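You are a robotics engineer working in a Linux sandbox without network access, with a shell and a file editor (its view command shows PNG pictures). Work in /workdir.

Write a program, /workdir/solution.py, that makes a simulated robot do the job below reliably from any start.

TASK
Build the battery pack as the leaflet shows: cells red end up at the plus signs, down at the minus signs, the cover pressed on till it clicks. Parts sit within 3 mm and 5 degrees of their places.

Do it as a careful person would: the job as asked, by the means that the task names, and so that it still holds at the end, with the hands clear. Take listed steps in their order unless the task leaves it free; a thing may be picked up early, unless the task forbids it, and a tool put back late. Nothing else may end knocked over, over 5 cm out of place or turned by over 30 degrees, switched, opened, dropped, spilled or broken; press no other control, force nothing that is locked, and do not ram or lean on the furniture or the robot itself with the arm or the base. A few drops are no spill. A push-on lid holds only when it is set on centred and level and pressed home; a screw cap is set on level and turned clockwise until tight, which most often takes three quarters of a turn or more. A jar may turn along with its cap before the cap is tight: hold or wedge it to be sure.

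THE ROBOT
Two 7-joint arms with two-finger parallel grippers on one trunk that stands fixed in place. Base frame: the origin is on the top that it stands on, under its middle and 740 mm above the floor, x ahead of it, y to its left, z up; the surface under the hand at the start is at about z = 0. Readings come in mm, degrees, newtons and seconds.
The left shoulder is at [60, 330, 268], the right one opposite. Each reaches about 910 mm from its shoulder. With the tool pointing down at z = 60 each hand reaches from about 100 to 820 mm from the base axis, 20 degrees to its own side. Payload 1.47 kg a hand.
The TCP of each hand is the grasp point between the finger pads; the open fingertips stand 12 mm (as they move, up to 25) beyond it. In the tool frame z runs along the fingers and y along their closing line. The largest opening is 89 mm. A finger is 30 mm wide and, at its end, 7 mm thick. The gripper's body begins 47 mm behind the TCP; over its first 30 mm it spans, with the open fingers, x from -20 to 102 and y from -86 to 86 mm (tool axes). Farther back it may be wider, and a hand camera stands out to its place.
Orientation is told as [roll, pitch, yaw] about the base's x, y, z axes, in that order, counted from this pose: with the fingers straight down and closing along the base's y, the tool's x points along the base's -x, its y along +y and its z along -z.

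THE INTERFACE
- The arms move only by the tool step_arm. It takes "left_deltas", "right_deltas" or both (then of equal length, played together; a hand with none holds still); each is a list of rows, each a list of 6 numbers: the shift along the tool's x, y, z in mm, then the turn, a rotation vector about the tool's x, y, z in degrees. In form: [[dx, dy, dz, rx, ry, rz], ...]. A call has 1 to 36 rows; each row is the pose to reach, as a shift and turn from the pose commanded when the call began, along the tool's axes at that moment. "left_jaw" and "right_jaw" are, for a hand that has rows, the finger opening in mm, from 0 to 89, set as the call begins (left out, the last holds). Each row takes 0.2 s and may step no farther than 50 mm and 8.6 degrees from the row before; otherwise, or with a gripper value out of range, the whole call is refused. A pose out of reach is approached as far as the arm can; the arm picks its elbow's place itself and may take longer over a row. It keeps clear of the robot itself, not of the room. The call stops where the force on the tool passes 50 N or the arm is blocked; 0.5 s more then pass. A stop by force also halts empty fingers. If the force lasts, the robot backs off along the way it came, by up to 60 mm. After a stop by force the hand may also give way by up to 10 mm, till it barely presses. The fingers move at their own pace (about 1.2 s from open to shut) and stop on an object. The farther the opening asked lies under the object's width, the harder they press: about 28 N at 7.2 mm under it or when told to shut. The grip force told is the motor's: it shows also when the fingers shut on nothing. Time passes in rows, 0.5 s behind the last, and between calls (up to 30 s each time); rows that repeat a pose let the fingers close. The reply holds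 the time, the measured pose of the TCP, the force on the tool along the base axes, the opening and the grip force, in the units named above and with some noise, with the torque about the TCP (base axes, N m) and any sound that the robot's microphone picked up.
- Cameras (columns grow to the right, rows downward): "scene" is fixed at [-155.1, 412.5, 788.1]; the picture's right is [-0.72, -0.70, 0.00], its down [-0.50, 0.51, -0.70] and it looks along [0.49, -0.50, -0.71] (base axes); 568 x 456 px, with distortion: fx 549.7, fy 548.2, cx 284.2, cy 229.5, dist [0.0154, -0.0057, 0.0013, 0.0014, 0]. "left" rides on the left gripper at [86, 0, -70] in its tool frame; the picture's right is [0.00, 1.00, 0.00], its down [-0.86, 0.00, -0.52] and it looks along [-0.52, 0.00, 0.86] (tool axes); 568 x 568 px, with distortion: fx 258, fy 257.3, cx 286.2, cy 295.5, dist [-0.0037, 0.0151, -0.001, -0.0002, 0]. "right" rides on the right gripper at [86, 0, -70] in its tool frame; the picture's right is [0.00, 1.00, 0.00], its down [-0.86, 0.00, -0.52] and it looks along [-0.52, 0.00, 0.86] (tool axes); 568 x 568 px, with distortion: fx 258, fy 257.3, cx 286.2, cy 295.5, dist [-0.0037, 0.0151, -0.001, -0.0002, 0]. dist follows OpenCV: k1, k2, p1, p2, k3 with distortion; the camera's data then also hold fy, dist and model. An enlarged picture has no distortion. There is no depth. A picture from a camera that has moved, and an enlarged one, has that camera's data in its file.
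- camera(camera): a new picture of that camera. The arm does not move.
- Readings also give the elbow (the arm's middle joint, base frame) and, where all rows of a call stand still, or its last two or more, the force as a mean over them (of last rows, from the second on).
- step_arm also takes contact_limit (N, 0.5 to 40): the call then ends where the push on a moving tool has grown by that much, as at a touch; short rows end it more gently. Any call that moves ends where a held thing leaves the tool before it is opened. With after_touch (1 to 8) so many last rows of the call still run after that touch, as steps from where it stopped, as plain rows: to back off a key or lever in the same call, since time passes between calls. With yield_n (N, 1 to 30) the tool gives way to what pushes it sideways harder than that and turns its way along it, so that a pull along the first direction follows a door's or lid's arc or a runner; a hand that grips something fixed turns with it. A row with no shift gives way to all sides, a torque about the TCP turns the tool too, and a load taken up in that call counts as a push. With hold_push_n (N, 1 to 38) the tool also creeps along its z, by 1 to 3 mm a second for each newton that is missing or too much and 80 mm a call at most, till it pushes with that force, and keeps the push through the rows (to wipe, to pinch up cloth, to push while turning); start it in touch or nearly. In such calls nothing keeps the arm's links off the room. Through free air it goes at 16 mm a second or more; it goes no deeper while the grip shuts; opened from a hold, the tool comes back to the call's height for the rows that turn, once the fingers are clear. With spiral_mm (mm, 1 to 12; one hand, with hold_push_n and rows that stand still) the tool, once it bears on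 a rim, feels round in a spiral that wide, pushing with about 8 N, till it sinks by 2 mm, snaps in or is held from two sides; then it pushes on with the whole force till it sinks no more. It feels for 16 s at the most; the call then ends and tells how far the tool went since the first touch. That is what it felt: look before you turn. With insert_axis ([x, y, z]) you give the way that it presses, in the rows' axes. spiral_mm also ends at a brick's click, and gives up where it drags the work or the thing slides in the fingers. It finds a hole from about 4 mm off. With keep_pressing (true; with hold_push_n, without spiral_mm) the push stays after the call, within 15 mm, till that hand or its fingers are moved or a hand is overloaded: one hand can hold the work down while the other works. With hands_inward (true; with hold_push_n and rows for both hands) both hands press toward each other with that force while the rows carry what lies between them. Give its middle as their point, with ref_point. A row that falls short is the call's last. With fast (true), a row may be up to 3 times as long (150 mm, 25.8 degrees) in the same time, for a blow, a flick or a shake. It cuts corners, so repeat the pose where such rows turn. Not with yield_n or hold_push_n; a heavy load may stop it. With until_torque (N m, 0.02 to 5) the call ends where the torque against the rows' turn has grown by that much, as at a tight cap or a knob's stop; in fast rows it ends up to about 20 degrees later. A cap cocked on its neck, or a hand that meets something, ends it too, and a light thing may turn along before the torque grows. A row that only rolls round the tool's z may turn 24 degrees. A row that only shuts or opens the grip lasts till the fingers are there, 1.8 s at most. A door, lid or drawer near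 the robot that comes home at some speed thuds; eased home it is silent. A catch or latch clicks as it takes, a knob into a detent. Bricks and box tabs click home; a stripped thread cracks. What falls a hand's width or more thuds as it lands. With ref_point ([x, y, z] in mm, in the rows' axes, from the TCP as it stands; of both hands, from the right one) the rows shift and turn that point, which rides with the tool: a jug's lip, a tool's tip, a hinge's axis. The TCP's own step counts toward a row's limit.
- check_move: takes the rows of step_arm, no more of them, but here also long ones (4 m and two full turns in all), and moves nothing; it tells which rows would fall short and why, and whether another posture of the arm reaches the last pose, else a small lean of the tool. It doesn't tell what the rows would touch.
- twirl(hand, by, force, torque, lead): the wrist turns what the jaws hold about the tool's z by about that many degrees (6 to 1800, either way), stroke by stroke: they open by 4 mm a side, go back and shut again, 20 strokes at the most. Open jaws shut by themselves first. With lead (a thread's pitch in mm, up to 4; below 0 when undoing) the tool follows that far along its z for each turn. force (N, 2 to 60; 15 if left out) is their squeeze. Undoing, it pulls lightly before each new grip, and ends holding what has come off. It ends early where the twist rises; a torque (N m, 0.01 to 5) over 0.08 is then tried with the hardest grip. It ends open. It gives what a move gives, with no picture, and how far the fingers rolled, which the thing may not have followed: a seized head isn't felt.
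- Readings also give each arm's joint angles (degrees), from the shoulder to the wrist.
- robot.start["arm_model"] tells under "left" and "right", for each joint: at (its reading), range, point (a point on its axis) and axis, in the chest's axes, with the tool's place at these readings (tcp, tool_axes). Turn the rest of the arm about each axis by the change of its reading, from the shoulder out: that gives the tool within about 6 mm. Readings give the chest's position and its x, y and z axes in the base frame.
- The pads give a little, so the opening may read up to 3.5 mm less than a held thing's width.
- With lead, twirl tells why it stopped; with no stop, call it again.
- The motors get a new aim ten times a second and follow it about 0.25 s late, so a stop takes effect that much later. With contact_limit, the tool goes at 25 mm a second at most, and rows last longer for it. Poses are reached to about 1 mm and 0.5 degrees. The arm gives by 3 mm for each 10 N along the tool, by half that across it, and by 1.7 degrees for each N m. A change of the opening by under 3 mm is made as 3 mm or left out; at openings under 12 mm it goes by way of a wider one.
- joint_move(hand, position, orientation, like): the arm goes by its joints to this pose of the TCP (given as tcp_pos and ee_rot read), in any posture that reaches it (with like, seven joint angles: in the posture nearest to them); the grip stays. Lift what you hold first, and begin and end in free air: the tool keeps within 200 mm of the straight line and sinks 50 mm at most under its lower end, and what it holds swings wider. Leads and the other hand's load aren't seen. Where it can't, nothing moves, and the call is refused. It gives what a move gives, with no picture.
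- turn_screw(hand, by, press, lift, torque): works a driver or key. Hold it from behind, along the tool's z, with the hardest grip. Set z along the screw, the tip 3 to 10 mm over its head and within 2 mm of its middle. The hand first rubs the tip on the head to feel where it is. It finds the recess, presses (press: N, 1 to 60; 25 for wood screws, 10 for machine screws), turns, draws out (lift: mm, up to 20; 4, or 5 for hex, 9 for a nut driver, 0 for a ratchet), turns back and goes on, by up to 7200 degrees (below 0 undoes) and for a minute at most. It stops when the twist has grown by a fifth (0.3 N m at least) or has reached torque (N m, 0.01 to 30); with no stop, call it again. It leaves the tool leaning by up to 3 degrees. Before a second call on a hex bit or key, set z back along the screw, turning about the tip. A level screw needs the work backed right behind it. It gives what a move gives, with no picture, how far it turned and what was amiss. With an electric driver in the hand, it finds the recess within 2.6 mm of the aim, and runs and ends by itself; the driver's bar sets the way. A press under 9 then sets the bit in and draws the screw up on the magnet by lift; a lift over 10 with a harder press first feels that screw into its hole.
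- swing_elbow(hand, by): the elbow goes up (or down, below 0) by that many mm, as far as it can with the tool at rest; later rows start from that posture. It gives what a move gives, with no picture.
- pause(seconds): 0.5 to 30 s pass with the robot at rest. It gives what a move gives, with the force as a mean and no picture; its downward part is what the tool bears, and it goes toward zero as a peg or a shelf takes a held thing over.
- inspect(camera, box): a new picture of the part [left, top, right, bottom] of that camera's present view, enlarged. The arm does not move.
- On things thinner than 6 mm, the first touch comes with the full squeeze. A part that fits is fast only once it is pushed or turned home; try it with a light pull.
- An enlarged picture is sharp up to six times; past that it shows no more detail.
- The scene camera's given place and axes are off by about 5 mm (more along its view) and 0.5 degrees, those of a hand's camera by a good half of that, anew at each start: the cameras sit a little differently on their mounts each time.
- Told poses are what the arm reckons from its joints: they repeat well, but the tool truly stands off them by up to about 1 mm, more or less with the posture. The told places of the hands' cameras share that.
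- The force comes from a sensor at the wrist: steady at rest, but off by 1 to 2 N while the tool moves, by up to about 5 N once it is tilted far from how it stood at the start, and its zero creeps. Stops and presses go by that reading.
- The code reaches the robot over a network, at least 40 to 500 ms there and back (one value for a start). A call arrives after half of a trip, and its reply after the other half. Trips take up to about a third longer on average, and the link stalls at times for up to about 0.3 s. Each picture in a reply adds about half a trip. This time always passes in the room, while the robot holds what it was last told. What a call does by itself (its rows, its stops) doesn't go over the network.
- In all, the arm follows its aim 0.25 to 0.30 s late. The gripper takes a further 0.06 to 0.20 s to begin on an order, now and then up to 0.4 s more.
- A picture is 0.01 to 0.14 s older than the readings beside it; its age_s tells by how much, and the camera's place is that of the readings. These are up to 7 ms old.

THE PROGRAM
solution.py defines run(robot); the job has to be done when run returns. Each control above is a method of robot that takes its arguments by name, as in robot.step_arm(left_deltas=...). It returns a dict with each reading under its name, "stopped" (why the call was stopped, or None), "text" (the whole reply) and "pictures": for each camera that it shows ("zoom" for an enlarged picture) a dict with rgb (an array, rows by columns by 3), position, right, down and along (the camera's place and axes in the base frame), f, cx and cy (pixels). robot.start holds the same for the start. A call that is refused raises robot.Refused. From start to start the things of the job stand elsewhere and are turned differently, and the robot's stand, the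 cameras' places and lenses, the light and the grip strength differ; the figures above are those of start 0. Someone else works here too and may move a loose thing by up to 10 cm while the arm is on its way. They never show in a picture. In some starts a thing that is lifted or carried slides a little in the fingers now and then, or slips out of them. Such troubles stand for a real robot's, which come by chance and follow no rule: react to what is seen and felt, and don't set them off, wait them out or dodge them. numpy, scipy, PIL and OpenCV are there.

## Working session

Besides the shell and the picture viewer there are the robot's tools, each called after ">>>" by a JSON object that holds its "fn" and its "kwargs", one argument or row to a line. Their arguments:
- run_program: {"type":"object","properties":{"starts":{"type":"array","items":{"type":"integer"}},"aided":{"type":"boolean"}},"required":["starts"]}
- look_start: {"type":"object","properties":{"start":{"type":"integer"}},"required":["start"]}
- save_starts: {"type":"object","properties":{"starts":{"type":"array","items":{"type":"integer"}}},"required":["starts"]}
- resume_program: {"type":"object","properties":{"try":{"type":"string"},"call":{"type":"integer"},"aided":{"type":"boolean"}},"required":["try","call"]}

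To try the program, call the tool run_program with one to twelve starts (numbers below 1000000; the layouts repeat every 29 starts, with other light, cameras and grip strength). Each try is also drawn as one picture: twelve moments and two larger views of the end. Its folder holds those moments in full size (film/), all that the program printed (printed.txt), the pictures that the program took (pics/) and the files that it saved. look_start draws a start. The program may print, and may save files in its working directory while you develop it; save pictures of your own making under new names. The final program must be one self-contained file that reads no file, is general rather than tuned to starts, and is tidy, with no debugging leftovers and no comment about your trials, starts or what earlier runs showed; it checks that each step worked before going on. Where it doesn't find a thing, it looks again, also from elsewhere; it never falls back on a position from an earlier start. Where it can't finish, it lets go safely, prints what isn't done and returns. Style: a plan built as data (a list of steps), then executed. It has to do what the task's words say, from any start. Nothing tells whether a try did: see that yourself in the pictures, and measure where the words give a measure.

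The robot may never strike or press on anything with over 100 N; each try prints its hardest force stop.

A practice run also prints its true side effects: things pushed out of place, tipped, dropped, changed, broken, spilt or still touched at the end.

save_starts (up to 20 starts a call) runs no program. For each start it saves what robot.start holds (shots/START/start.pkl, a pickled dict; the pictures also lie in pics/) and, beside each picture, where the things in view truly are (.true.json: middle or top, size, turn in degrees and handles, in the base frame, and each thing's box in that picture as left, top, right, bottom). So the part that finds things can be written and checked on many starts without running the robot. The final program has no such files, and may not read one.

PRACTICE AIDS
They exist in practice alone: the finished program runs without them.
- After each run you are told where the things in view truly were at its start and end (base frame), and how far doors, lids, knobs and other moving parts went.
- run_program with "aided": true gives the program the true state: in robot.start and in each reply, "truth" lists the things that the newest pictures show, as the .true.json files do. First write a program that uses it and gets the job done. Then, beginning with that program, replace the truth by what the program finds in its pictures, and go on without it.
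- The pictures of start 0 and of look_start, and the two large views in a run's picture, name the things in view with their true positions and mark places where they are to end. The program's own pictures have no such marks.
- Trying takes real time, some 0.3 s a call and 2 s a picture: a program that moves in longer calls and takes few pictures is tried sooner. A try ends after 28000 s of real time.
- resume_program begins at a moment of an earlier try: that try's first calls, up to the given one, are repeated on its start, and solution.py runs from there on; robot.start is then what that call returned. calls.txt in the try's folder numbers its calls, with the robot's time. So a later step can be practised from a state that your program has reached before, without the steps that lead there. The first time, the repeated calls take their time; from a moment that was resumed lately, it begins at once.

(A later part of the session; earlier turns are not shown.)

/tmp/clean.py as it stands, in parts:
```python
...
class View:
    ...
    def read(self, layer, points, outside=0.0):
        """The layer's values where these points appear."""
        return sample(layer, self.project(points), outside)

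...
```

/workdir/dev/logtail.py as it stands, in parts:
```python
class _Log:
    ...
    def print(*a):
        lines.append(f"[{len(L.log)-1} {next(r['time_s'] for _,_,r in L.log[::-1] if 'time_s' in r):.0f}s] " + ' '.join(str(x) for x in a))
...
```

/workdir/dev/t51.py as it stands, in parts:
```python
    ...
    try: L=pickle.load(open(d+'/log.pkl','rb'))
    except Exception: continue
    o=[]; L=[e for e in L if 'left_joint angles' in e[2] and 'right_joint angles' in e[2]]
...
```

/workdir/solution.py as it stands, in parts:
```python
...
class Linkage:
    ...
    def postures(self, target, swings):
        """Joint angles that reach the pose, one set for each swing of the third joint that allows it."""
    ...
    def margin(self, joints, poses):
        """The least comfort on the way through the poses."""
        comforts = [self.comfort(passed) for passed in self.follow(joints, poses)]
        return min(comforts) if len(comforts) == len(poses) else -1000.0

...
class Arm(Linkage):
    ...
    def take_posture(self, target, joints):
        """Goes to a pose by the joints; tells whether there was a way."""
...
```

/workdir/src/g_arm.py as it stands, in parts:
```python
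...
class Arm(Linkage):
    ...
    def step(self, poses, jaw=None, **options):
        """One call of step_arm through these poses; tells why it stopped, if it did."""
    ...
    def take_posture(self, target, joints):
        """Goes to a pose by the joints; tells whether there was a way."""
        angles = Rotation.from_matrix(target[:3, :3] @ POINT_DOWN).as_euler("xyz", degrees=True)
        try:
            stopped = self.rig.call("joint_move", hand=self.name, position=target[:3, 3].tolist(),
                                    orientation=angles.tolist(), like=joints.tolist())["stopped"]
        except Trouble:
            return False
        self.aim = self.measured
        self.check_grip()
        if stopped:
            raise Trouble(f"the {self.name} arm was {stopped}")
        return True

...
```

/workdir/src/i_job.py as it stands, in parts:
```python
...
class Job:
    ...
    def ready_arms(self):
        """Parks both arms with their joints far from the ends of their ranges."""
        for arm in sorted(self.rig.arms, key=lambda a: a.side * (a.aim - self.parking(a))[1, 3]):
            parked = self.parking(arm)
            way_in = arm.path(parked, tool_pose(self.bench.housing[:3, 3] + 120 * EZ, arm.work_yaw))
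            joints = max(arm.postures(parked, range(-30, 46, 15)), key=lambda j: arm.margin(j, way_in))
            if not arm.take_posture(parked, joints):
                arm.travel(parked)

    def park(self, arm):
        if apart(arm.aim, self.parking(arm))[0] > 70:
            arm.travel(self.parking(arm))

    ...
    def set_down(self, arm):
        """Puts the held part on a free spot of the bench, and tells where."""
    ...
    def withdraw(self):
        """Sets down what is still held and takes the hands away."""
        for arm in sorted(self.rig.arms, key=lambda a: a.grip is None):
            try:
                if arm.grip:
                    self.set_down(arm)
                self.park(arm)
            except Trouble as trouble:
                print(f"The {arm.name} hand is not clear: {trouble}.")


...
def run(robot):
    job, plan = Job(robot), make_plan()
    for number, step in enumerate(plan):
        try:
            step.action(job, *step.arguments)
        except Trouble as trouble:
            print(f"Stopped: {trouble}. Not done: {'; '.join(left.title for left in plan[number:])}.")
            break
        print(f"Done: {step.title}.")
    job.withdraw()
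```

```bash
cd /workdir && cat src/f_room.py src/h_grips.py; cat dev/final.sh dev/build.sh; python3 -c "import pyflakes" ; python3 -c "import pylint"; python3 -c "import mypy"
```

```text
# ---------------------------------------------------------------- room for the hands

BLOCKED = 400.0


def finger_reach(opening):
    """How far the fingertips stand beyond the TCP."""
    return float(np.interp(opening, [0, 18, 30, 45, 60, 75, 89], [24.3, 25.3, 25.1, 23.8, 21.0, 17.3, 12.4]))


def gripper_boxes(opening):
    """Opposite corners of the boxes that hold one half of the gripper, from its tip back to the wrist."""
    half, tip = opening / 2, finger_reach(opening)
    return np.array([[[-15, half, tip - 20], [15, half + 7.5, tip]],
                     [[-16, half, tip - 40], [16, half + 11, tip - 20]],
                     [[-18, half, tip - 52], [18, half + 24, tip - 40]],
                     [[-20, half, -47], [20, half + 38, tip - 52]],
                     [[-22, 0, -77], [25, max(half + 42, 66), -47]],
                     [[0, 0, -130], [104, 48, -58]],
                     [[-42, 0, -260], [42, 68, -77]]], float)


def gripper_corners(opening):
    return [lattice(*box.T) * [1, side, 1] for box in gripper_boxes(opening) for side in (1, -1)]


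def gripper_points(opening):
    return np.concatenate([box_points(np.ptp(c, axis=0), c.mean(axis=0), 12) for c in gripper_corners(opening)])


def clearance(tool, opening, points):
    """The least distance from the gripper to the points; below 0 where they lie inside it."""
    local = carry(inverse(tool), points)[:, None]
    local[..., 1] = np.abs(local[..., 1])
    boxes = gripper_boxes(opening)
    gaps = np.maximum(boxes[:, 0] - local, local - boxes[:, 1])
    return float((np.linalg.norm(np.maximum(gaps, 0), axis=2) + np.minimum(gaps.max(axis=2), 0)).min())


def crowding(room):
    """The cost of having only so many mm of room."""
    return 8 * max(5 - room, 0) + BLOCKED * (room < 0.5)


# In the housing's frame: its deck and pins; its body and jig; the slope behind it where the leaflet stands.
DECK_POINTS = np.concatenate([box_points((*DECK, 0))[::2],
                              *(box_points((3, 3, 28), (x, GRID_Y, 14)) for x in (-60, 60))])
JIG_POINTS = np.concatenate([box_points((134, 66, 24), (0, 4, -18), 8), box_points((178, 76, 12), (0, 0, -37), 8),
                             box_points((220, 130, 0), (0, 0, -48))[::2]])
LEAFLET_POINTS = lattice(range(-300, 301, 20), [185], range(0, 200, 10)) @ [[1, 0, 0], [0, 1, 0], [0, 0.7, 1]]

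Thing = namedtuple("Thing", "part where")


class Bench:
    """What is known of the things: `loose` in the base frame, `built` in the housing's."""

    def __init__(self, housing, shoulders):
        self.housing, self.loose, self.built = housing, [], []
        self.failed_picks, self.failed_drags = [], []
        self.way_known = {}
        self.columns = np.concatenate([(63 if z < 20 else 52) * ring(36) + [x, y, z]
                                       for x, y, _ in shoulders for z in range(10, 200, 20)])

    def loose_of(self, part):
        return [thing for thing in self.loose if thing.part is part]

    def filled(self, seat):
        return any(thing.where is seat for thing in self.built)

    def forget(self, thing):
        self.loose = [other for other in self.loose if other is not thing]

    def at_housing(self, point):
        return (np.abs(carry(inverse(self.housing), point)[:2]) < (90, 60)).all()

    def within_built(self, points, but=None):
        """Which of these points, in the housing's frame, lie in a built-in part."""
        inside = np.zeros(points.shape[:-1], bool)
        for thing in self.built:
            if thing is not but:
                inside |= (np.abs(carry(inverse(thing.where), points)) < thing.part.size / 2).all(axis=-1)
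        return inside

    def rules_out(self, part, where):
        """Whether a sighting must be of the leaflet's pictures, the housing's bores or the cells in them."""
        local = inverse(self.housing) @ where
        core = carry(local, 0.7 * part.points)
        sunk = (2 * np.abs(core[:, :2]) < DECK).all(axis=1) & (core[:, 2] < 0)
        if part is CELL:
            in_bore = cKDTree(BORES).query(core[:, :2])[0] < BORE_RADIUS
            return np.mean(sunk & ~in_bore | self.within_built(core)) > 0.15
        if part is SPACER:
            return sunk.mean() > 0.3
        return part is COVER and abs(local[0, 3]) < 300 and local[1, 3] > 175

    def free_spot(self):
        """The spot between the robot and the housing that is farthest from the loose things."""
        def room(spot):
            return min([np.linalg.norm(where[:3, 3] - spot) for _, where in self.loose] + [200 - abs(spot[1]) / 10])

        return max(lattice([self.housing[0, 3] - 140], range(-120, 121, 20), [0]), key=room)

    def pack_points(self):
        points = np.concatenate([DECK_POINTS] + [carry(where, part.points) for part, where in self.built])
        return points[points[:, 2] >= 0]

    def in_sight(self, edge, eye, level, owner=None):
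        """What is left of an edge above a level, and with the other built-in parts in the way."""
        rays = edge.points + unit(eye - edge.points) * np.arange(2, 40, 3)[:, None, None]
        return some_of(edge, (edge.points[:, 2] > level) & ~self.within_built(rays, owner).any(axis=0))

    def top_outline(self, thing, eye, up):
        """The visible edges round the top of a seated part, in the housing's frame."""
        part, seat = thing
        return [self.in_sight(carry_edge(seat, edge), eye, seat[2, 3] + part.size[2] / 2 - 5, thing)
                for edge in part.outline(carry(inverse(seat), eye), up @ seat[:3, :3])]

    def outline(self, eye, up):
        """The visible edges of the pack as far as it is built."""
        return ([self.in_sight(edge, eye, -1) for edge in housing_outline(eye, up)]
                + [edge for thing in self.built for edge in self.top_outline(thing, eye, up)])

    def highest(self):
        return max((carry(where, part.points)[:, 2].max() for part, where in self.loose), default=0)

    def obstacles(self, wanted):
        """Points on all but the wanted thing, in groups, each with how sure its place is."""
        groups = [(1, carry(thing.where, thing.part.points)) for thing in self.loose if thing is not wanted]
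        return groups + [(1, carry(self.housing, self.pack_points())), (1, carry(self.housing, JIG_POINTS)),
                         (1, self.columns), (0.15, carry(self.housing, LEAFLET_POINTS))]

    def hindrance(self, tool, opening, wanted):
        """The cost of bringing the gripper down to this pose, past all but the wanted thing."""
        cost = 0.0
        for weight, points in self.obstacles(wanted):
            near = points[np.linalg.norm(points - tool[:3, 3], axis=1) < 220]
            if len(near):
                cost += weight * crowding(min(clearance(p, opening, near) for p in (tool, backed(tool, 30))))
        return cost


# ---------------------------------------------------------------- choosing grips

HANDOVER_COST = 150.0
RELEASE_GAP = 6.0
DRAG = 30.0
MEETING_PLACE = np.array([320.0, 0.0, 215.0])

Pick = namedtuple("Pick", "arm thing grip opening")
Seating = namedtuple("Seating", "seat release")


def cheapest(options, price):
    """The least cost and its outcome; options are (cost so far, option) and `price` tells the rest."""
    best = np.inf, None
    for cost, option in sorted(options, key=lambda entry: entry[0]):
        if cost + 9 >= best[0]:
            break
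        rest, outcome = price(option)
        if cost + rest < best[0]:
            best = cost + rest, outcome
    return best


def grips(part, leans):
    """The ways to hold a part, each with a cost for being off its middle or aslant."""
    axes = [sign * axis for axis in np.eye(3) for sign in (1, -1)]
    for approach in axes:
        end_on = part is CELL and approach[2] != 0
        for closing in ring(24) if end_on else [axis for axis in axes if axis @ approach == 0]:
            across = np.cross(closing, approach)
            length, width, depth = part.size if end_on else np.abs([across, closing, approach]) @ part.size
            if width > 82:
                continue
            offsets = [0] if end_on else [0, -10, 10] if length < 30 else length * np.array([0, -0.2, 0.2, -0.38, 0.38])
            bites = sorted({min(part.bite + 4 * (width > 60), depth + overlap) for overlap in (-0.7, 4.5)})
            for offset, lean, bite in itertools.product(offsets, leans, bites):
                cost = 60 * abs(offset) / length + 0.3 * abs(lean) + 40 * (width > 60) + 8 * (bites[-1] - bite)
                pinch = (bite - depth / 2) * approach + offset * across
                rotation = np.stack([across, closing, approach], axis=1) @ turn(lean * EY)
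                for heel in (0, lean / 4) if end_on and lean else (-lean / 3,):
                    tool = pose(pinch - rotation @ [heel, 0, finger_reach(width)], rotation)
                    yield cost, Grip(part, tool, width, bite - depth)


def resemblance(tool, failed):
    """The cost of bringing the fingers down much as on a try that failed."""
    along, across, _ = np.abs(carry(inverse(failed), tool[:3, 3]))
    alike = along < 60 and across < 6 and abs(tool[:3, 1] @ failed[:3, 1]) > 0.9
    return alike * (0.5 + 0.25 * (along < 6)) * BLOCKED


class Planner:
    """Finds the easiest way to bring one part from the bench to its seat."""

    def __init__(self, rig, bench, part, seat):
        self.rig, self.bench, self.part, self.seat = rig, bench, part, seat
        self.pack = bench.pack_points()

    def handovers(self, grip):
        """How often a part held so must at least change hands before it can be put in from above."""
        upturn = angle_between((self.seat @ grip.tool)[:3, 2], -EZ)
        by_both_ends = self.part is CELL and grip.width > 2 * CELL_RADIUS
        return int(upturn > 38) + int(upturn > 125 or by_both_ends)

    def seating(self, arm, grip):
        """How to turn the part at its seat, and how far above it the fingers have to let go."""
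        def fits(seat, lift):
            tool = shifted(seat @ grip.tool, (lift + 0.8) * EZ)
            return all(clearance(tool, grip.width + gap, self.pack) > 1.6 for gap in (0, RELEASE_GAP))

        def price(seat):
            low, high = min(2.0, self.part.fall), self.part.fall
            if not fits(seat, high + 1.5):
                return np.inf, None
            while high - low > 0.5:
                middle = (low + high) / 2
                low, high = (low, middle) if fits(seat, middle) else (middle, high)
            return 0.5 * high + arm.awkwardness(arm.housing @ seat @ grip.tool), Seating(seat, high)

        if self.handovers(grip):
            return np.inf, None
        seats = [self.seat @ pose(rotation=turn(spin * EZ)) for spin in self.part.spins]
        return cheapest([(arm.off_work_yaw(arm.housing @ seat @ grip.tool) / 10, seat) for seat in seats], price)

    def handover(self, giver, grip, most):
        """Where to hold the part out, and how the other hand takes it."""
        taker, giving = self.rig.other(giver), carry(grip.tool, gripper_points(grip.width + RELEASE_GAP))

        def price(new):
            a, b = grip.tool[:3, 2], new.tool[:3, 2]
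            where = pose(MEETING_PLACE, frame(-EZ, -giver.side * EY) @ frame(a + b, a - b).T)
            opening = min(new.width + 16, 89)
            cost = taker.awkwardness(where @ new.tool) + giver.awkwardness(where @ grip.tool)
            room = clearance(new.tool, opening, giving) if cost < np.inf else 0
            if room < 3:
                return np.inf, None
            cost += crowding(room - 3) + taker.off_work_yaw(where @ new.tool) / 20 + self.onward(taker, new, most - 1)
            return cost - HANDOVER_COST * self.handovers(new), Pick(taker, Thing(self.part, where), new, opening)

        options = [(cost + HANDOVER_COST * (1 + self.handovers(new)), new) for cost, new in grips(self.part, [0])
                   if self.handovers(new) < most and 35 < angle_between(grip.tool[:3, 2], new.tool[:3, 2]) < 125]
        return cheapest(options, price)

    def onward(self, arm, grip, most=2):
        """The cost from this grip to the seat."""
        cost = self.seating(arm, grip)[0]
        for allowed in range(1, most + 1):
            if cost == np.inf:
                cost = self.handover(arm, grip, allowed)[0]
        return cost

    def hands_for(self, tool):
        """The hands that may go to a pose, each with a cost for leaving its own side and its usual turn."""
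        for arm in self.rig.arms:
            trespass = max(arm.side * (self.bench.housing[1, 3] - tool[1, 3]), 0)
            if trespass < 170:
                yield trespass / 3 + arm.off_work_yaw(tool) / 10, arm

    def pick(self, things):
        """Which of the things to pick up, with which hand and how; None if the fingers have no room."""
        def price(option):
            arm, thing, grip = option
            tool = thing.where @ grip.tool
            cost = arm.awkwardness(tool) + sum(resemblance(tool, failed) for failed in self.bench.failed_picks)
            if cost >= BLOCKED:
                return np.inf, None
            cost += min(arm.awkwardness(at_height(tool, 190)), 50)
            openings = [(0, min(grip.width + 16, 89)), (10, grip.width + 7)]
            hindrance, opening = cheapest(openings, lambda width: (self.bench.hindrance(tool, width, thing), width))
            return cost + hindrance if hindrance < BLOCKED else np.inf, Pick(arm, thing, grip, opening)

        options = []
        for thing, (cost, grip) in itertools.product(things, grips(self.part, np.arange(-30, 31, 7.5))):
            tool = thing.where @ grip.tool
            if tool[2, 2] < -0.75:
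                cost += angle_between(tool[:3, 2], -EZ) + HANDOVER_COST * self.handovers(grip)
                options += [(cost + extra, (arm, thing, grip)) for extra, arm in self.hands_for(tool)]
        for _ in range(12):
            cost, pick = cheapest(options, price)
            if pick is None:
                break
            if self.onward(pick.arm, pick.grip) < np.inf:
                DBG('  pick', round(cost), pick.arm.name, pick.thing.where[:3, 3], 'tool', (pick.thing.where @ pick.grip.tool)[:3, 3], *np.round(np.hstack(yaw_and_lean(pick.thing.where @ pick.grip.tool))), 'open', pick.opening)
                return pick
            options = [entry for entry in options if entry[1][0] is not pick.arm or entry[1][2] is not pick.grip]
        return None

    def drag(self, thing):
        """A hand, where its shut fingers bear on a thing, and the shift that draws the thing into the open."""
        points = carry(thing.where, thing.part.points)
        others = np.concatenate([group for _, group in self.bench.obstacles(thing)])
        others = cKDTree(others[others[:, 2] > points[:, 2].min() + 4][:, :2])
        top = np.r_[thing.where[:2, 3], points[np.linalg.norm(points - thing.where[:3, 3], axis=1) < 30, 2].max()]

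        def price(option):
            arm, tool, _ = option
            return arm.awkwardness(tool) + self.bench.hindrance(tool, 0, thing), option

        options = []
        for way in ring(8) @ turn(-heading(thing.where[:3, np.argmax(thing.part.size)]) * EZ):
            cost = 5 * np.maximum(40 - others.query((points + DRAG * way)[:, :2])[0], 0).mean()
            cost += 100 * sum(max(way @ failed, 0) for failed in self.bench.failed_drags)
            cost += 30 * abs(way @ thing.where[:3, np.argmax(thing.part.size)])
            for spin, lean in itertools.product((0, 90, 180, 270), (0, -25, 25)):
                tool = backed(tool_pose(top, heading(way) + spin, (0, lean, 0)), finger_reach(0))
                options += [(cost + extra + abs(lean) + spin % 180 / 3, (arm, tool, DRAG * way))
                            for extra, arm in self.hands_for(tool)]
        _, choice = cheapest(options, price)
        if choice is None:
            raise Trouble(f"no hand can reach the {self.part.name}")
        return choice


#!/bin/bash
# clean build
cd /workdir; cat src/*.py | grep -v 'DBG(' > ${1:-solution.py}; python3 -c "import ast;ast.parse(open('${1:-solution.py}').read())"
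#!/bin/bash
# build.sh [extra.py]  -> dev build with logging
cd /workdir; cat src/*.py $1 dev/logtail.py > solution.py; python3 -c "import ast;ast.parse(open('solution.py').read())"Traceback (most recent call last):
  File "<string>", line 1, in <module>
    import pyflakes
ModuleNotFoundError: No module named 'pyflakes'
Traceback (most recent call last):
  File "<string>", line 1, in <module>
    import pylint
ModuleNotFoundError: No module named 'pylint'
Traceback (most recent call last):
  File "<string>", line 1, in <module>
    import mypy
ModuleNotFoundError: No module named 'mypy'
```

```bash
cd /workdir && cat > dev/check.py <<'EOF'
import ast, sys, builtins, inspect, importlib.util, symtable
import numpy as np
path = sys.argv[1]
src = open(path).read(); tree = ast.parse(src)
spec = importlib.util.spec_from_file_location('sol', path); m = importlib.util.module_from_spec(spec); sys.modules['sol']=m; spec.loader.exec_module(m)
# globals
def walk(t):
    for s in t.get_symbols():
        if s.is_global() and s.is_referenced() and not hasattr(m, s.get_name()) and not hasattr(builtins, s.get_name()):
            print('UNDEFINED', t.get_name(), s.get_name())
        if t.get_type()=='function' and s.is_local() and not s.is_referenced() and not s.get_name().startswith(('_','.')):
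            def used(tt, n):
                return any((n in [x.get_name() for x in c.get_symbols() if x.is_free()]) or used(c,n) for c in tt.get_children())
            if not used(t, s.get_name()): print('unused local', t.get_name(), s.get_name())
    for c in t.get_children(): walk(c)
walk(symtable.symtable(src, path, 'exec'))
methods = {}
for n, c in vars(m).items():
    if inspect.isclass(c) and c.__module__ == 'sol':
        for k, v in vars(c).items():
            if isinstance(v, staticmethod): methods.setdefault(k, []).append((v.__func__, 0))
            elif inspect.isfunction(v): methods.setdefault(k, []).append((v, 1))
def sig_of(fd):
    a = fd.args; P = inspect.Parameter
    nd = len(a.defaults)
    ps = [P(x.arg, P.POSITIONAL_OR_KEYWORD, default=(0 if i >= len(a.args)-nd else P.empty)) for i, x in enumerate(a.args)]
    if a.vararg: ps.append(P(a.vararg.arg, P.VAR_POSITIONAL))
    return inspect.Signature(ps)
count = 0
def visit(node, local):
    global count
    if isinstance(node, ast.FunctionDef):
        local = dict(local); local.update({f.name: sig_of(f) for f in ast.walk(node) if isinstance(f, ast.FunctionDef) and f is not node})
    if isinstance(node, ast.Call):
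        star = any(isinstance(a, ast.Starred) for a in node.args) or any(k.arg is None for k in node.keywords)
        n = sum(not isinstance(a, ast.Starred) for a in node.args); kw = {k.arg: 0 for k in node.keywords if k.arg}
        cands = []
        if isinstance(node.func, ast.Name):
            if node.func.id in local: cands = [(local[node.func.id], 0)]
            elif getattr(getattr(m, node.func.id, None), '__module__', '') == 'sol' and node.func.id != 'Trouble': cands = [(inspect.signature(getattr(m, node.func.id)), 0)]
        elif isinstance(node.func, ast.Attribute) and node.func.attr in methods and not ast.unparse(node.func).startswith('np.'):
            cands = [(inspect.signature(f), s) for f, s in methods[node.func.attr]]
        ok = not cands
        for s, extra in cands:
            try: (s.bind_partial if star else s.bind)(*[0]*(n+extra), **kw); ok = True
            except TypeError: pass
        count += bool(cands)
        if not ok: print('BAD CALL', node.lineno, ast.unparse(node)[:110])
        elif star and cands: print('  star', node.lineno, ast.unparse(node)[:110])
    for c in ast.iter_child_nodes(node): visit(c, local)
visit(tree, {})
print(count, 'calls checked')
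known = {n.attr for n in ast.walk(tree) if isinstance(n, ast.Attribute) and isinstance(n.ctx, ast.Store)}
for c in vars(m).values():
    if inspect.isclass(c): known |= set(dir(c)) | set(getattr(c, '__annotations__', {}))
for t in (np.ndarray, list, dict, str): known |= set(dir(t))
for n in ast.walk(tree):
    if isinstance(n, ast.Attribute):
        root = ast.unparse(n).split('.')[0]
        if root in ('np', 'cv2', 'ndimage', 'itertools', 'functools', 'dataclasses') and '(' not in ast.unparse(n) and '[' not in ast.unparse(n):
            eval(ast.unparse(n), vars(m))
        elif n.attr not in known: print('attr?', n.lineno, ast.unparse(n)[-60:])
loads = {n.id for n in ast.walk(tree) if isinstance(n, ast.Name) and isinstance(n.ctx, ast.Load)} | {n.attr for n in ast.walk(tree) if isinstance(n, ast.Attribute) and isinstance(n.ctx, ast.Load)}
print('unused globals', [k for k in vars(m) if not k.startswith('__') and k not in loads])
print('unused methods', [k for k in methods if not k.startswith('_') and k not in loads])
print('long lines', [i for i, l in enumerate(src.splitlines(), 1) if len(l) > 120], 'DBG' in src)
EOF
dev/final.sh /tmp/clean.py && python3 dev/check.py /tmp/clean.py; echo ---- old; python3 dev/check.py solution.py | grep -i bad
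```

```text
UNDEFINED top x
UNDEFINED top y
UNDEFINED top axis
UNDEFINED top z
UNDEFINED top nudges
UNDEFINED top sign
UNDEFINED top end
UNDEFINED top flip
UNDEFINED top number
unused local spun p
unused local lambda b
unused local lambda g
unused local lambda g
unused local rectangle_edges tone
unused local rectangle_edges least
unused local match_edges found
unused local genexpr k
unused local fit outline
unused local fit where
unused local errors r
unused local sweep contrasts
unused local housing_outline eye
unused local housing_outline up
unused local errors where
unused local errors correction
unused local first_calibration start
unused local cell_outline up
unused local cell_outline out
unused local board_outline front
unused local spacer_outline eye
unused local spacer_outline up
unused local flank zs
unused local spot_cells thorough
unused local spot_cells core
unused local spot_shape colour
unused local spot_shape heights
unused local spot_shape v
unused local gaps where
unused local planes_before sloping
unused local match_holes cross
unused local spot_board thorough
unused local spot_cover part
unused local spot_cover views
unused local spot_cover thorough
unused local box_points spacing
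unused local refine top
unused local refine share
unused local loose_of part
unused local forget thing
unused local top_outline self
unused local obstacles wanted
unused local route self
unused local path self
unused local pick cost
unused local drag cost
unused local stations x
unused local stations centre
unused local take self
  star 283 Edge(*(np.concatenate([edge[k] for edge in edges if edge.tone == tone]) for k in range(3)), tone)
  star 307 Matches(*(np.concatenate(column) for column in zip(*parts)), tried)
  star 411 rectangle_edges([*SLOT[:2], 0], *SLOT[2:], 'dark')
  star 412 rectangle_edges([*RED_MARK[:2], 0.35], *RED_MARK[2:], 'red')
  star 413 rectangle_edges([0, 0, 0], *DECK, 'dark')
  star 518 rectangle_edges([0, 0, 4.5], *SPACER.size[:2], 'white')
  star 633 settle_cell(views, view.eye, *guess)
  star 753 lattice(*[(-s / 2, s / 2) for s in size])
  star 758 lattice(*[np.linspace(-s / 2, s / 2, int(s / spacing) + 2) for s in size])
  star 866 lattice(*box.T)
  star 1189 self.rig.call('step_arm', **options)
  star 1220 self.step(poses[:count], jaw, **options)
  star 1229 self.path(self.aim, *targets)
  star 1270 self.move(self.aloft(self.aim), *way, jaw=jaw)
  star 1275 self.path(self.aim, self.aloft(self.aim), *ahead)
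  star 1280 self.path(end, *ahead)
  star 1287 self.take_posture(*choice[1:])
  star 1347 lattice(*[(-h, h) for h in half_sizes])
  star 1717 self.drag(*planner.drag(things[0]))
  star 1971 self.build_in(*self.bench.built.pop(), last_seen=self.bench.housing[:3, 3])
833 calls checked
attr? 442 ration(views, poses, start), x_scale=np.minimum(doubt, 1)).x
attr? 678 sway, sway, 8)], np.zeros(6), loss='soft_l1', max_nfev=20).x
attr? 621 np.random.default_rng(0).normal
attr? 1019 self.robot.Refused
attr? 1011 robot.start
unused globals ['run']
unused methods []
long lines [] False
---- old
BAD CALL 1209 self.postures(self.aim, now[2] + np.arange(-24, 25, 8), now[5] < 0)
```

```bash
cd /workdir && ls runs | tail -14; cat runs/022_start231/printed.txt | tail -8; tail -45 runs/022_start231/calls.txt | cut -c1-170; ls runs/022_start231/pics | tail -30; echo; tail -22 runs/022_start228/printed.txt; tail -8 runs/022_start228/calls.txt | cut -c1-170
```

```text
021_start220
021_start223
022_start224
022_start225
022_start226
022_start227
022_start228
022_start229
022_start230
022_start231
022_start232
022_start233
022_start234
022_start235
Done: cell, red end down, in bore 4.
Done: cell, red end down, in bore 7.
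Done: cell, red end down, in bore 8.
Done: circuit board in its slot.
Done: spacer over the cells.
Done: contact plate on the pins.
Trying again: the cover is no longer where it was seen.
Done: cover pressed on.
226 382.1 s step_arm
227 382.2 s inspect
228 384.8 s step_arm
229 385.8 s step_arm
230 387.1 s step_arm
231 388.5 s step_arm
232 390.8 s step_arm
233 390.9 s inspect
234 394.3 s step_arm
235 394.5 s inspect
236 396.1 s step_arm
237 397.4 s step_arm
238 399.0 s step_arm
239 399.1 s inspect
240 400.1 s step_arm
241 401.3 s joint_move
242 404.8 s step_arm
243 404.9 s inspect
244 405.9 s step_arm
245 407.4 s joint_move
246 410.9 s step_arm
247 411.0 s inspect
248 413.3 s step_arm
249 414.4 s joint_move
250 415.6 s step_arm
251 420.6 s step_arm
252 423.3 s step_arm
253 423.4 s inspect
254 426.9 s step_arm
255 428.9 s step_arm
256 430.8 s step_arm
257 433.7 s step_arm
258 433.8 s inspect
259 434.2 s inspect
260 435.9 s step_arm
261 436.1 s inspect
262 439.7 s step_arm
263 442.2 s step_arm
264 444.3 s step_arm
265 445.7 s step_arm
266 446.8 s step_arm
267 447.9 s step_arm
268 450.1 s step_arm
269 450.3 s inspect
270 453.2 s step_arm
248_zoom.json
248_zoom.png
254_zoom.json
254_zoom.png
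257_zoom.json
257_zoom.png
262_zoom.json
262_zoom.png
264_zoom.json
264_zoom.png
271_zoom.json
271_zoom.png
273_zoom.json
273_zoom.png
277_zoom.json
277_zoom.png
281_zoom.json
281_zoom.png
285_zoom.json
285_zoom.png
292_zoom.json
292_zoom.png
297_zoom.json
297_zoom.png
298_zoom.json
298_zoom.png
301_zoom.json
301_zoom.png
309_zoom.json
309_zoom.png

  File "solution.py", line 1963, in build_in
    self.put_in(planner, self.holder())
    ~~~~~~~~~~~^^^^^^^^^^^^^^^^^^^^^^^^
  File "solution.py", line 1907, in put_in
    arm = self.insert(planner, arm)
  File "solution.py", line 1851, in insert
    seating = self.line_up(planner, arm)
  File "solution.py", line 1808, in line_up
    arm.travel(arm.aloft(shifted(hover, (arm.housing[:3, 3] - carry(hover, LENS)) * [1, 1, 0])), then=hover)
    ~~~~~~~~~~^^^^^^^^^^^^^^^^^^^^^^^^^^^^^^^^^^^^^^^^^^^^^^^^^^^^^^^^^^^^^^^^^^^^^^^^^^^^^^^^^^^^^^^^^^^^^^
  File "solution.py", line 1270, in travel
    self.move(self.aloft(self.aim), *way, jaw=jaw)
    ~~~~~~~~~^^^^^^^^^^^^^^^^^^^^^^^^^^^^^^^^^^^^^
  File "solution.py", line 1229, in move
    stopped = self.play(self.path(self.aim, *targets), jaw)
  File "solution.py", line 1219, in play
    self.keep_elbow_in(poses[:count])
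    ~~~~~~~~~~~~~~~~~~^^^^^^^^^^^^^^^
  File "solution.py", line 1209, in keep_elbow_in
    joints = min(self.postures(self.aim, now[2] + np.arange(-24, 25, 8), now[5] < 0), key=worst, default=now)
                 ~~~~~~~~~~~~~^^^^^^^^^^^^^^^^^^^^^^^^^^^^^^^^^^^^^^^^^^^^^^^^^^^^^^
TypeError: Linkage.postures() takes 3 positional arguments but 4 were given
229 411.3 s joint_move
230 416.2 s step_arm
231 419.8 s step_arm
232 420.0 s inspect
233 423.9 s step_arm
234 425.9 s step_arm
235 427.9 s step_arm
236 430.3 s step_arm
```

```bash
cd /workdir && python3 - <<'EOF'
import glob, cv2, numpy as np
fs = sorted(glob.glob('runs/022_start231/pics/*_zoom.png'))[-16:]
ims=[]
for f in fs:
    im=cv2.resize(cv2.imread(f),(360,360)); cv2.putText(im,f.split('/')[-1][:3],(5,20),0,0.7,(0,255,255),2); ims.append(im)
cv2.imwrite('view/a.png', np.vstack([np.hstack(ims[i:i+4]) for i in range(0,16,4)]))
EOF
ls runs/022_start231; cat runs/022_start231/printed.txt | head -5
```

```text
calls.txt
film
film.png
pics
printed.txt
solution.py
Done: housing found.
Done: arms ready.
Done: housing measured by the right hand.
Done: housing measured by the left hand.
Done: cell, red end up, in bore 1.
```

View /workdir/view/a.png

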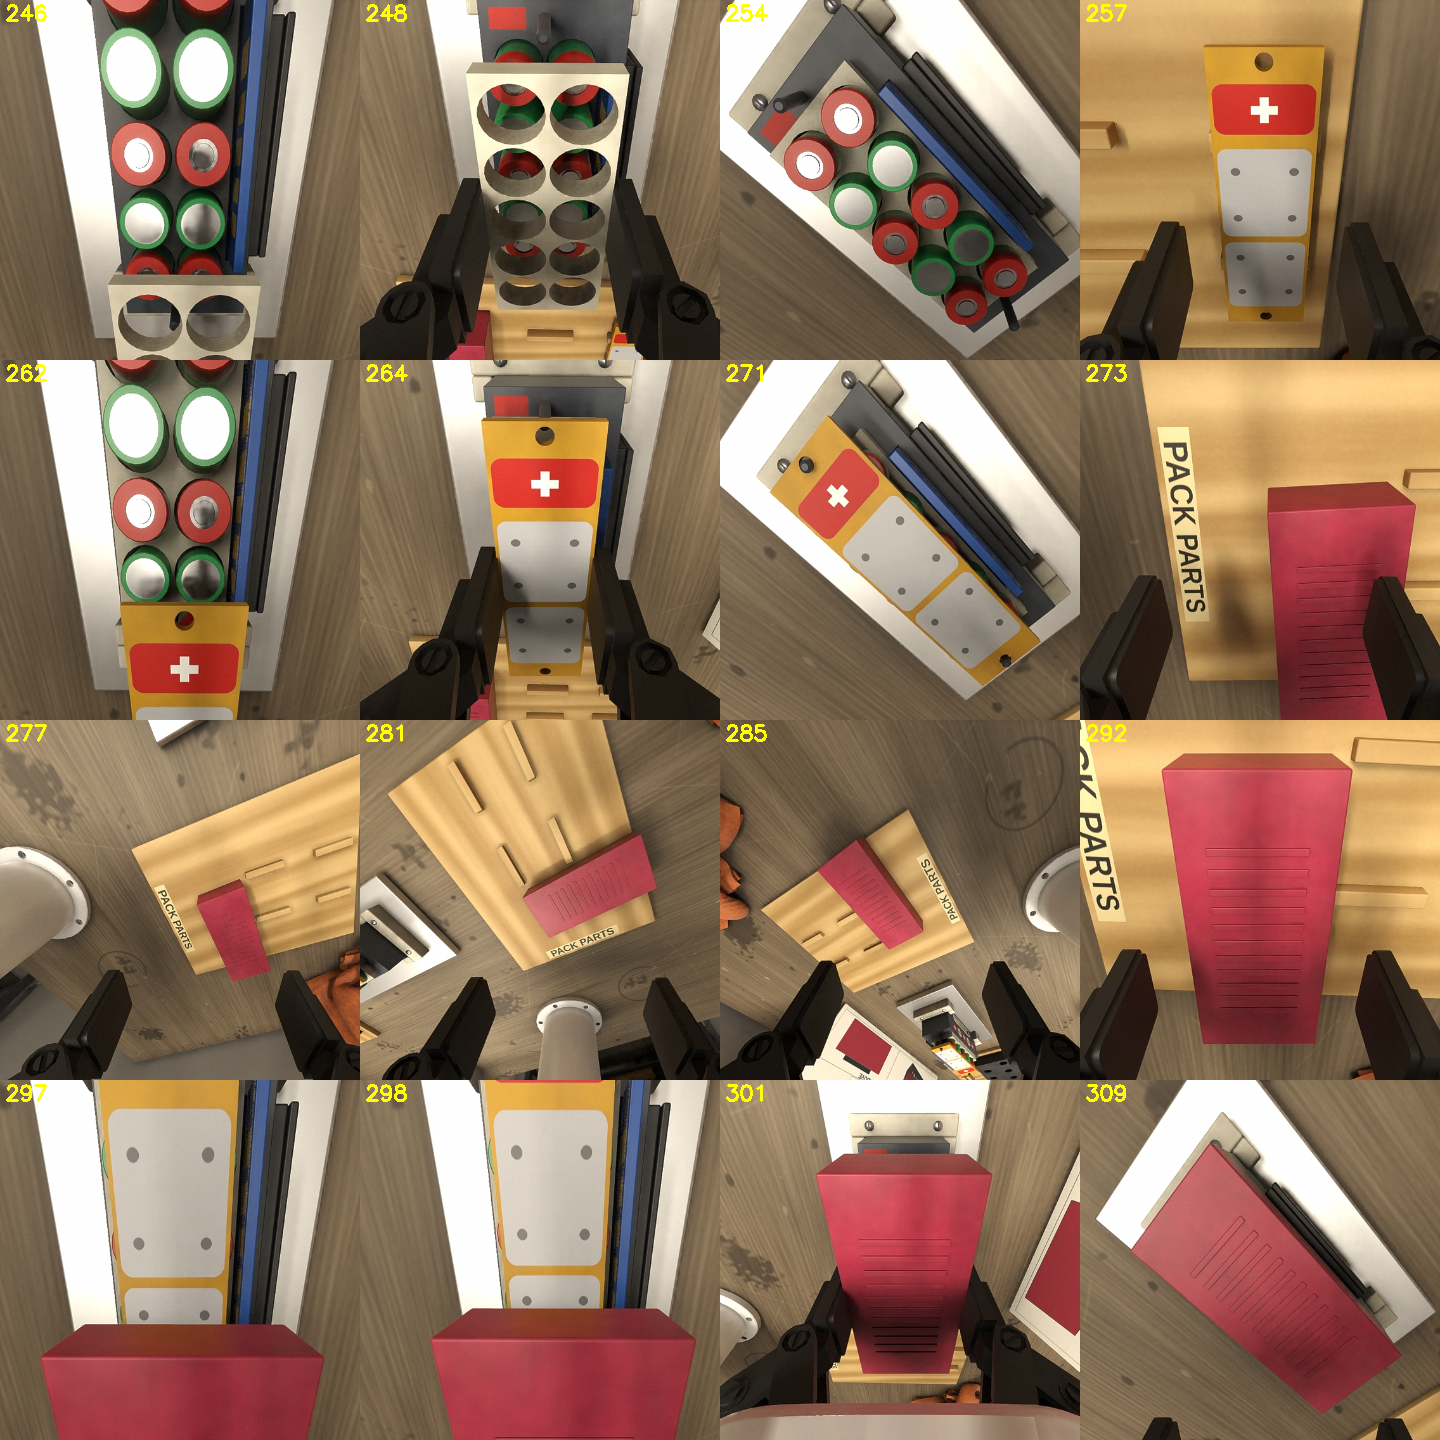

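```bash
cd /workdir && python3 - <<'EOF'
p='src/i_job.py'; s=open(p).read()
old='''            step.action(job, *step.arguments)
        except Trouble as trouble:'''
if old in s:
    s=s.replace(old, old.replace('except Trouble','except Exception'))
old='''                self.park(arm)
            except Trouble as trouble:'''
if old in s:
    s=s.replace(old, old.replace('except Trouble','except Exception'))
open(p,'w').write(s)
EOF
sed -n '/def withdraw/,$p' src/i_job.py; grep -n "postures(" src/g_arm.py
```

```text
    def withdraw(self):
        """Sets down what is still held and takes the hands away."""
        for arm in sorted(self.rig.arms, key=lambda a: a.grip is None):
            try:
                if arm.grip:
                    self.set_down(arm)
                self.park(arm)
            except Exception as trouble:
                print(f"The {arm.name} hand is not clear: {trouble}.")


# ---------------------------------------------------------------- the plan

SIGNS = dict(zip(COLUMNS, "+-+-+"))

# The leaflet's order: what goes in, and its seat in the housing's frame.
LEAFLET = [(f"cell, red end {end}, in bore {number}", CELL, pose([x, y, -12.3], turn(flip * EX)))
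           for sign, end, flip in (("+", "up", 0), ("-", "down", 180))
           for number, (x, y) in enumerate(BORES, 1) if SIGNS[x] == sign]
LEAFLET += [("circuit board in its slot", BOARD, pose([*SLOT[:2], -8.3])),
            ("spacer over the cells", SPACER, pose([0, GRID_Y, 4.5])),
            ("contact plate on the pins", PLATE, pose([0, GRID_Y, 22.7])),
            ("cover pressed on", COVER, pose([0, 0, 16.5]))]

Step = namedtuple("Step", "title action arguments")


def make_plan():
    return [Step("housing found", Job.find_housing, ()),
            Step("arms ready", Job.ready_arms, ()),
            *(Step(f"housing measured by the {hand} hand", Job.measure_housing, (hand,)) for hand in ("right", "left")),
            *(Step(title, Job.build_in, (part, seat)) for title, part, seat in LEAFLET)]


def run(robot):
    job, plan = Job(robot), make_plan()
    for number, step in enumerate(plan):
        try:
            step.action(job, *step.arguments)
        except Exception as trouble:
            print(f"Stopped: {trouble}. Not done: {'; '.join(left.title for left in plan[number:])}.")
            break
        print(f"Done: {step.title}.")
    job.withdraw()
80:    def postures(self, target, swings):
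130:        for joints in self.postures(tool, (0, 30, -30, 60)):
226:            joints = min(self.postures(self.aim, now[2] + np.arange(-24, 25, 8)), key=worst, default=now)
299:            for joints in self.postures(end, range(-60, 76, 15)):
```

```bash
cd /workdir && python3 - <<'EOF'
p='src/i_job.py'; s=open(p).read()
old='''            joints = max(arm.postures(parked, range(-30, 46, 15)), key=lambda j: arm.margin(j, way_in))
            if not arm.take_posture(parked, joints):'''
new='''            joints = max(arm.postures(parked, range(-30, 46, 15)), key=lambda j: arm.margin(j, way_in), default=None)
            if joints is None or not arm.take_posture(parked, joints):'''
assert s.count(old)==1; s=s.replace(old,new)
old='''                    self.set_down(arm)
                self.park(arm)
'''
new='''                    self.set_down(arm)
                if self.bench:
                    self.park(arm)
'''
assert s.count(old)==1; s=s.replace(old,new)
open(p,'w').write(s)
EOF
dev/final.sh && python3 dev/check.py solution.py | grep -E "BAD|checked|unused (glob|meth)|long" ; grep -nE "open\(|\.pkl|truth|trial|start [0-9]|TODO" solution.py; wc -l solution.py; md5sum solution.py; rm -rf __pycache__
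```

```text
833 calls checked
unused globals ['run']
unused methods []
long lines [] False
2020 solution.py
b337b483ee43b5c05eb14f69a5949948  solution.py
```

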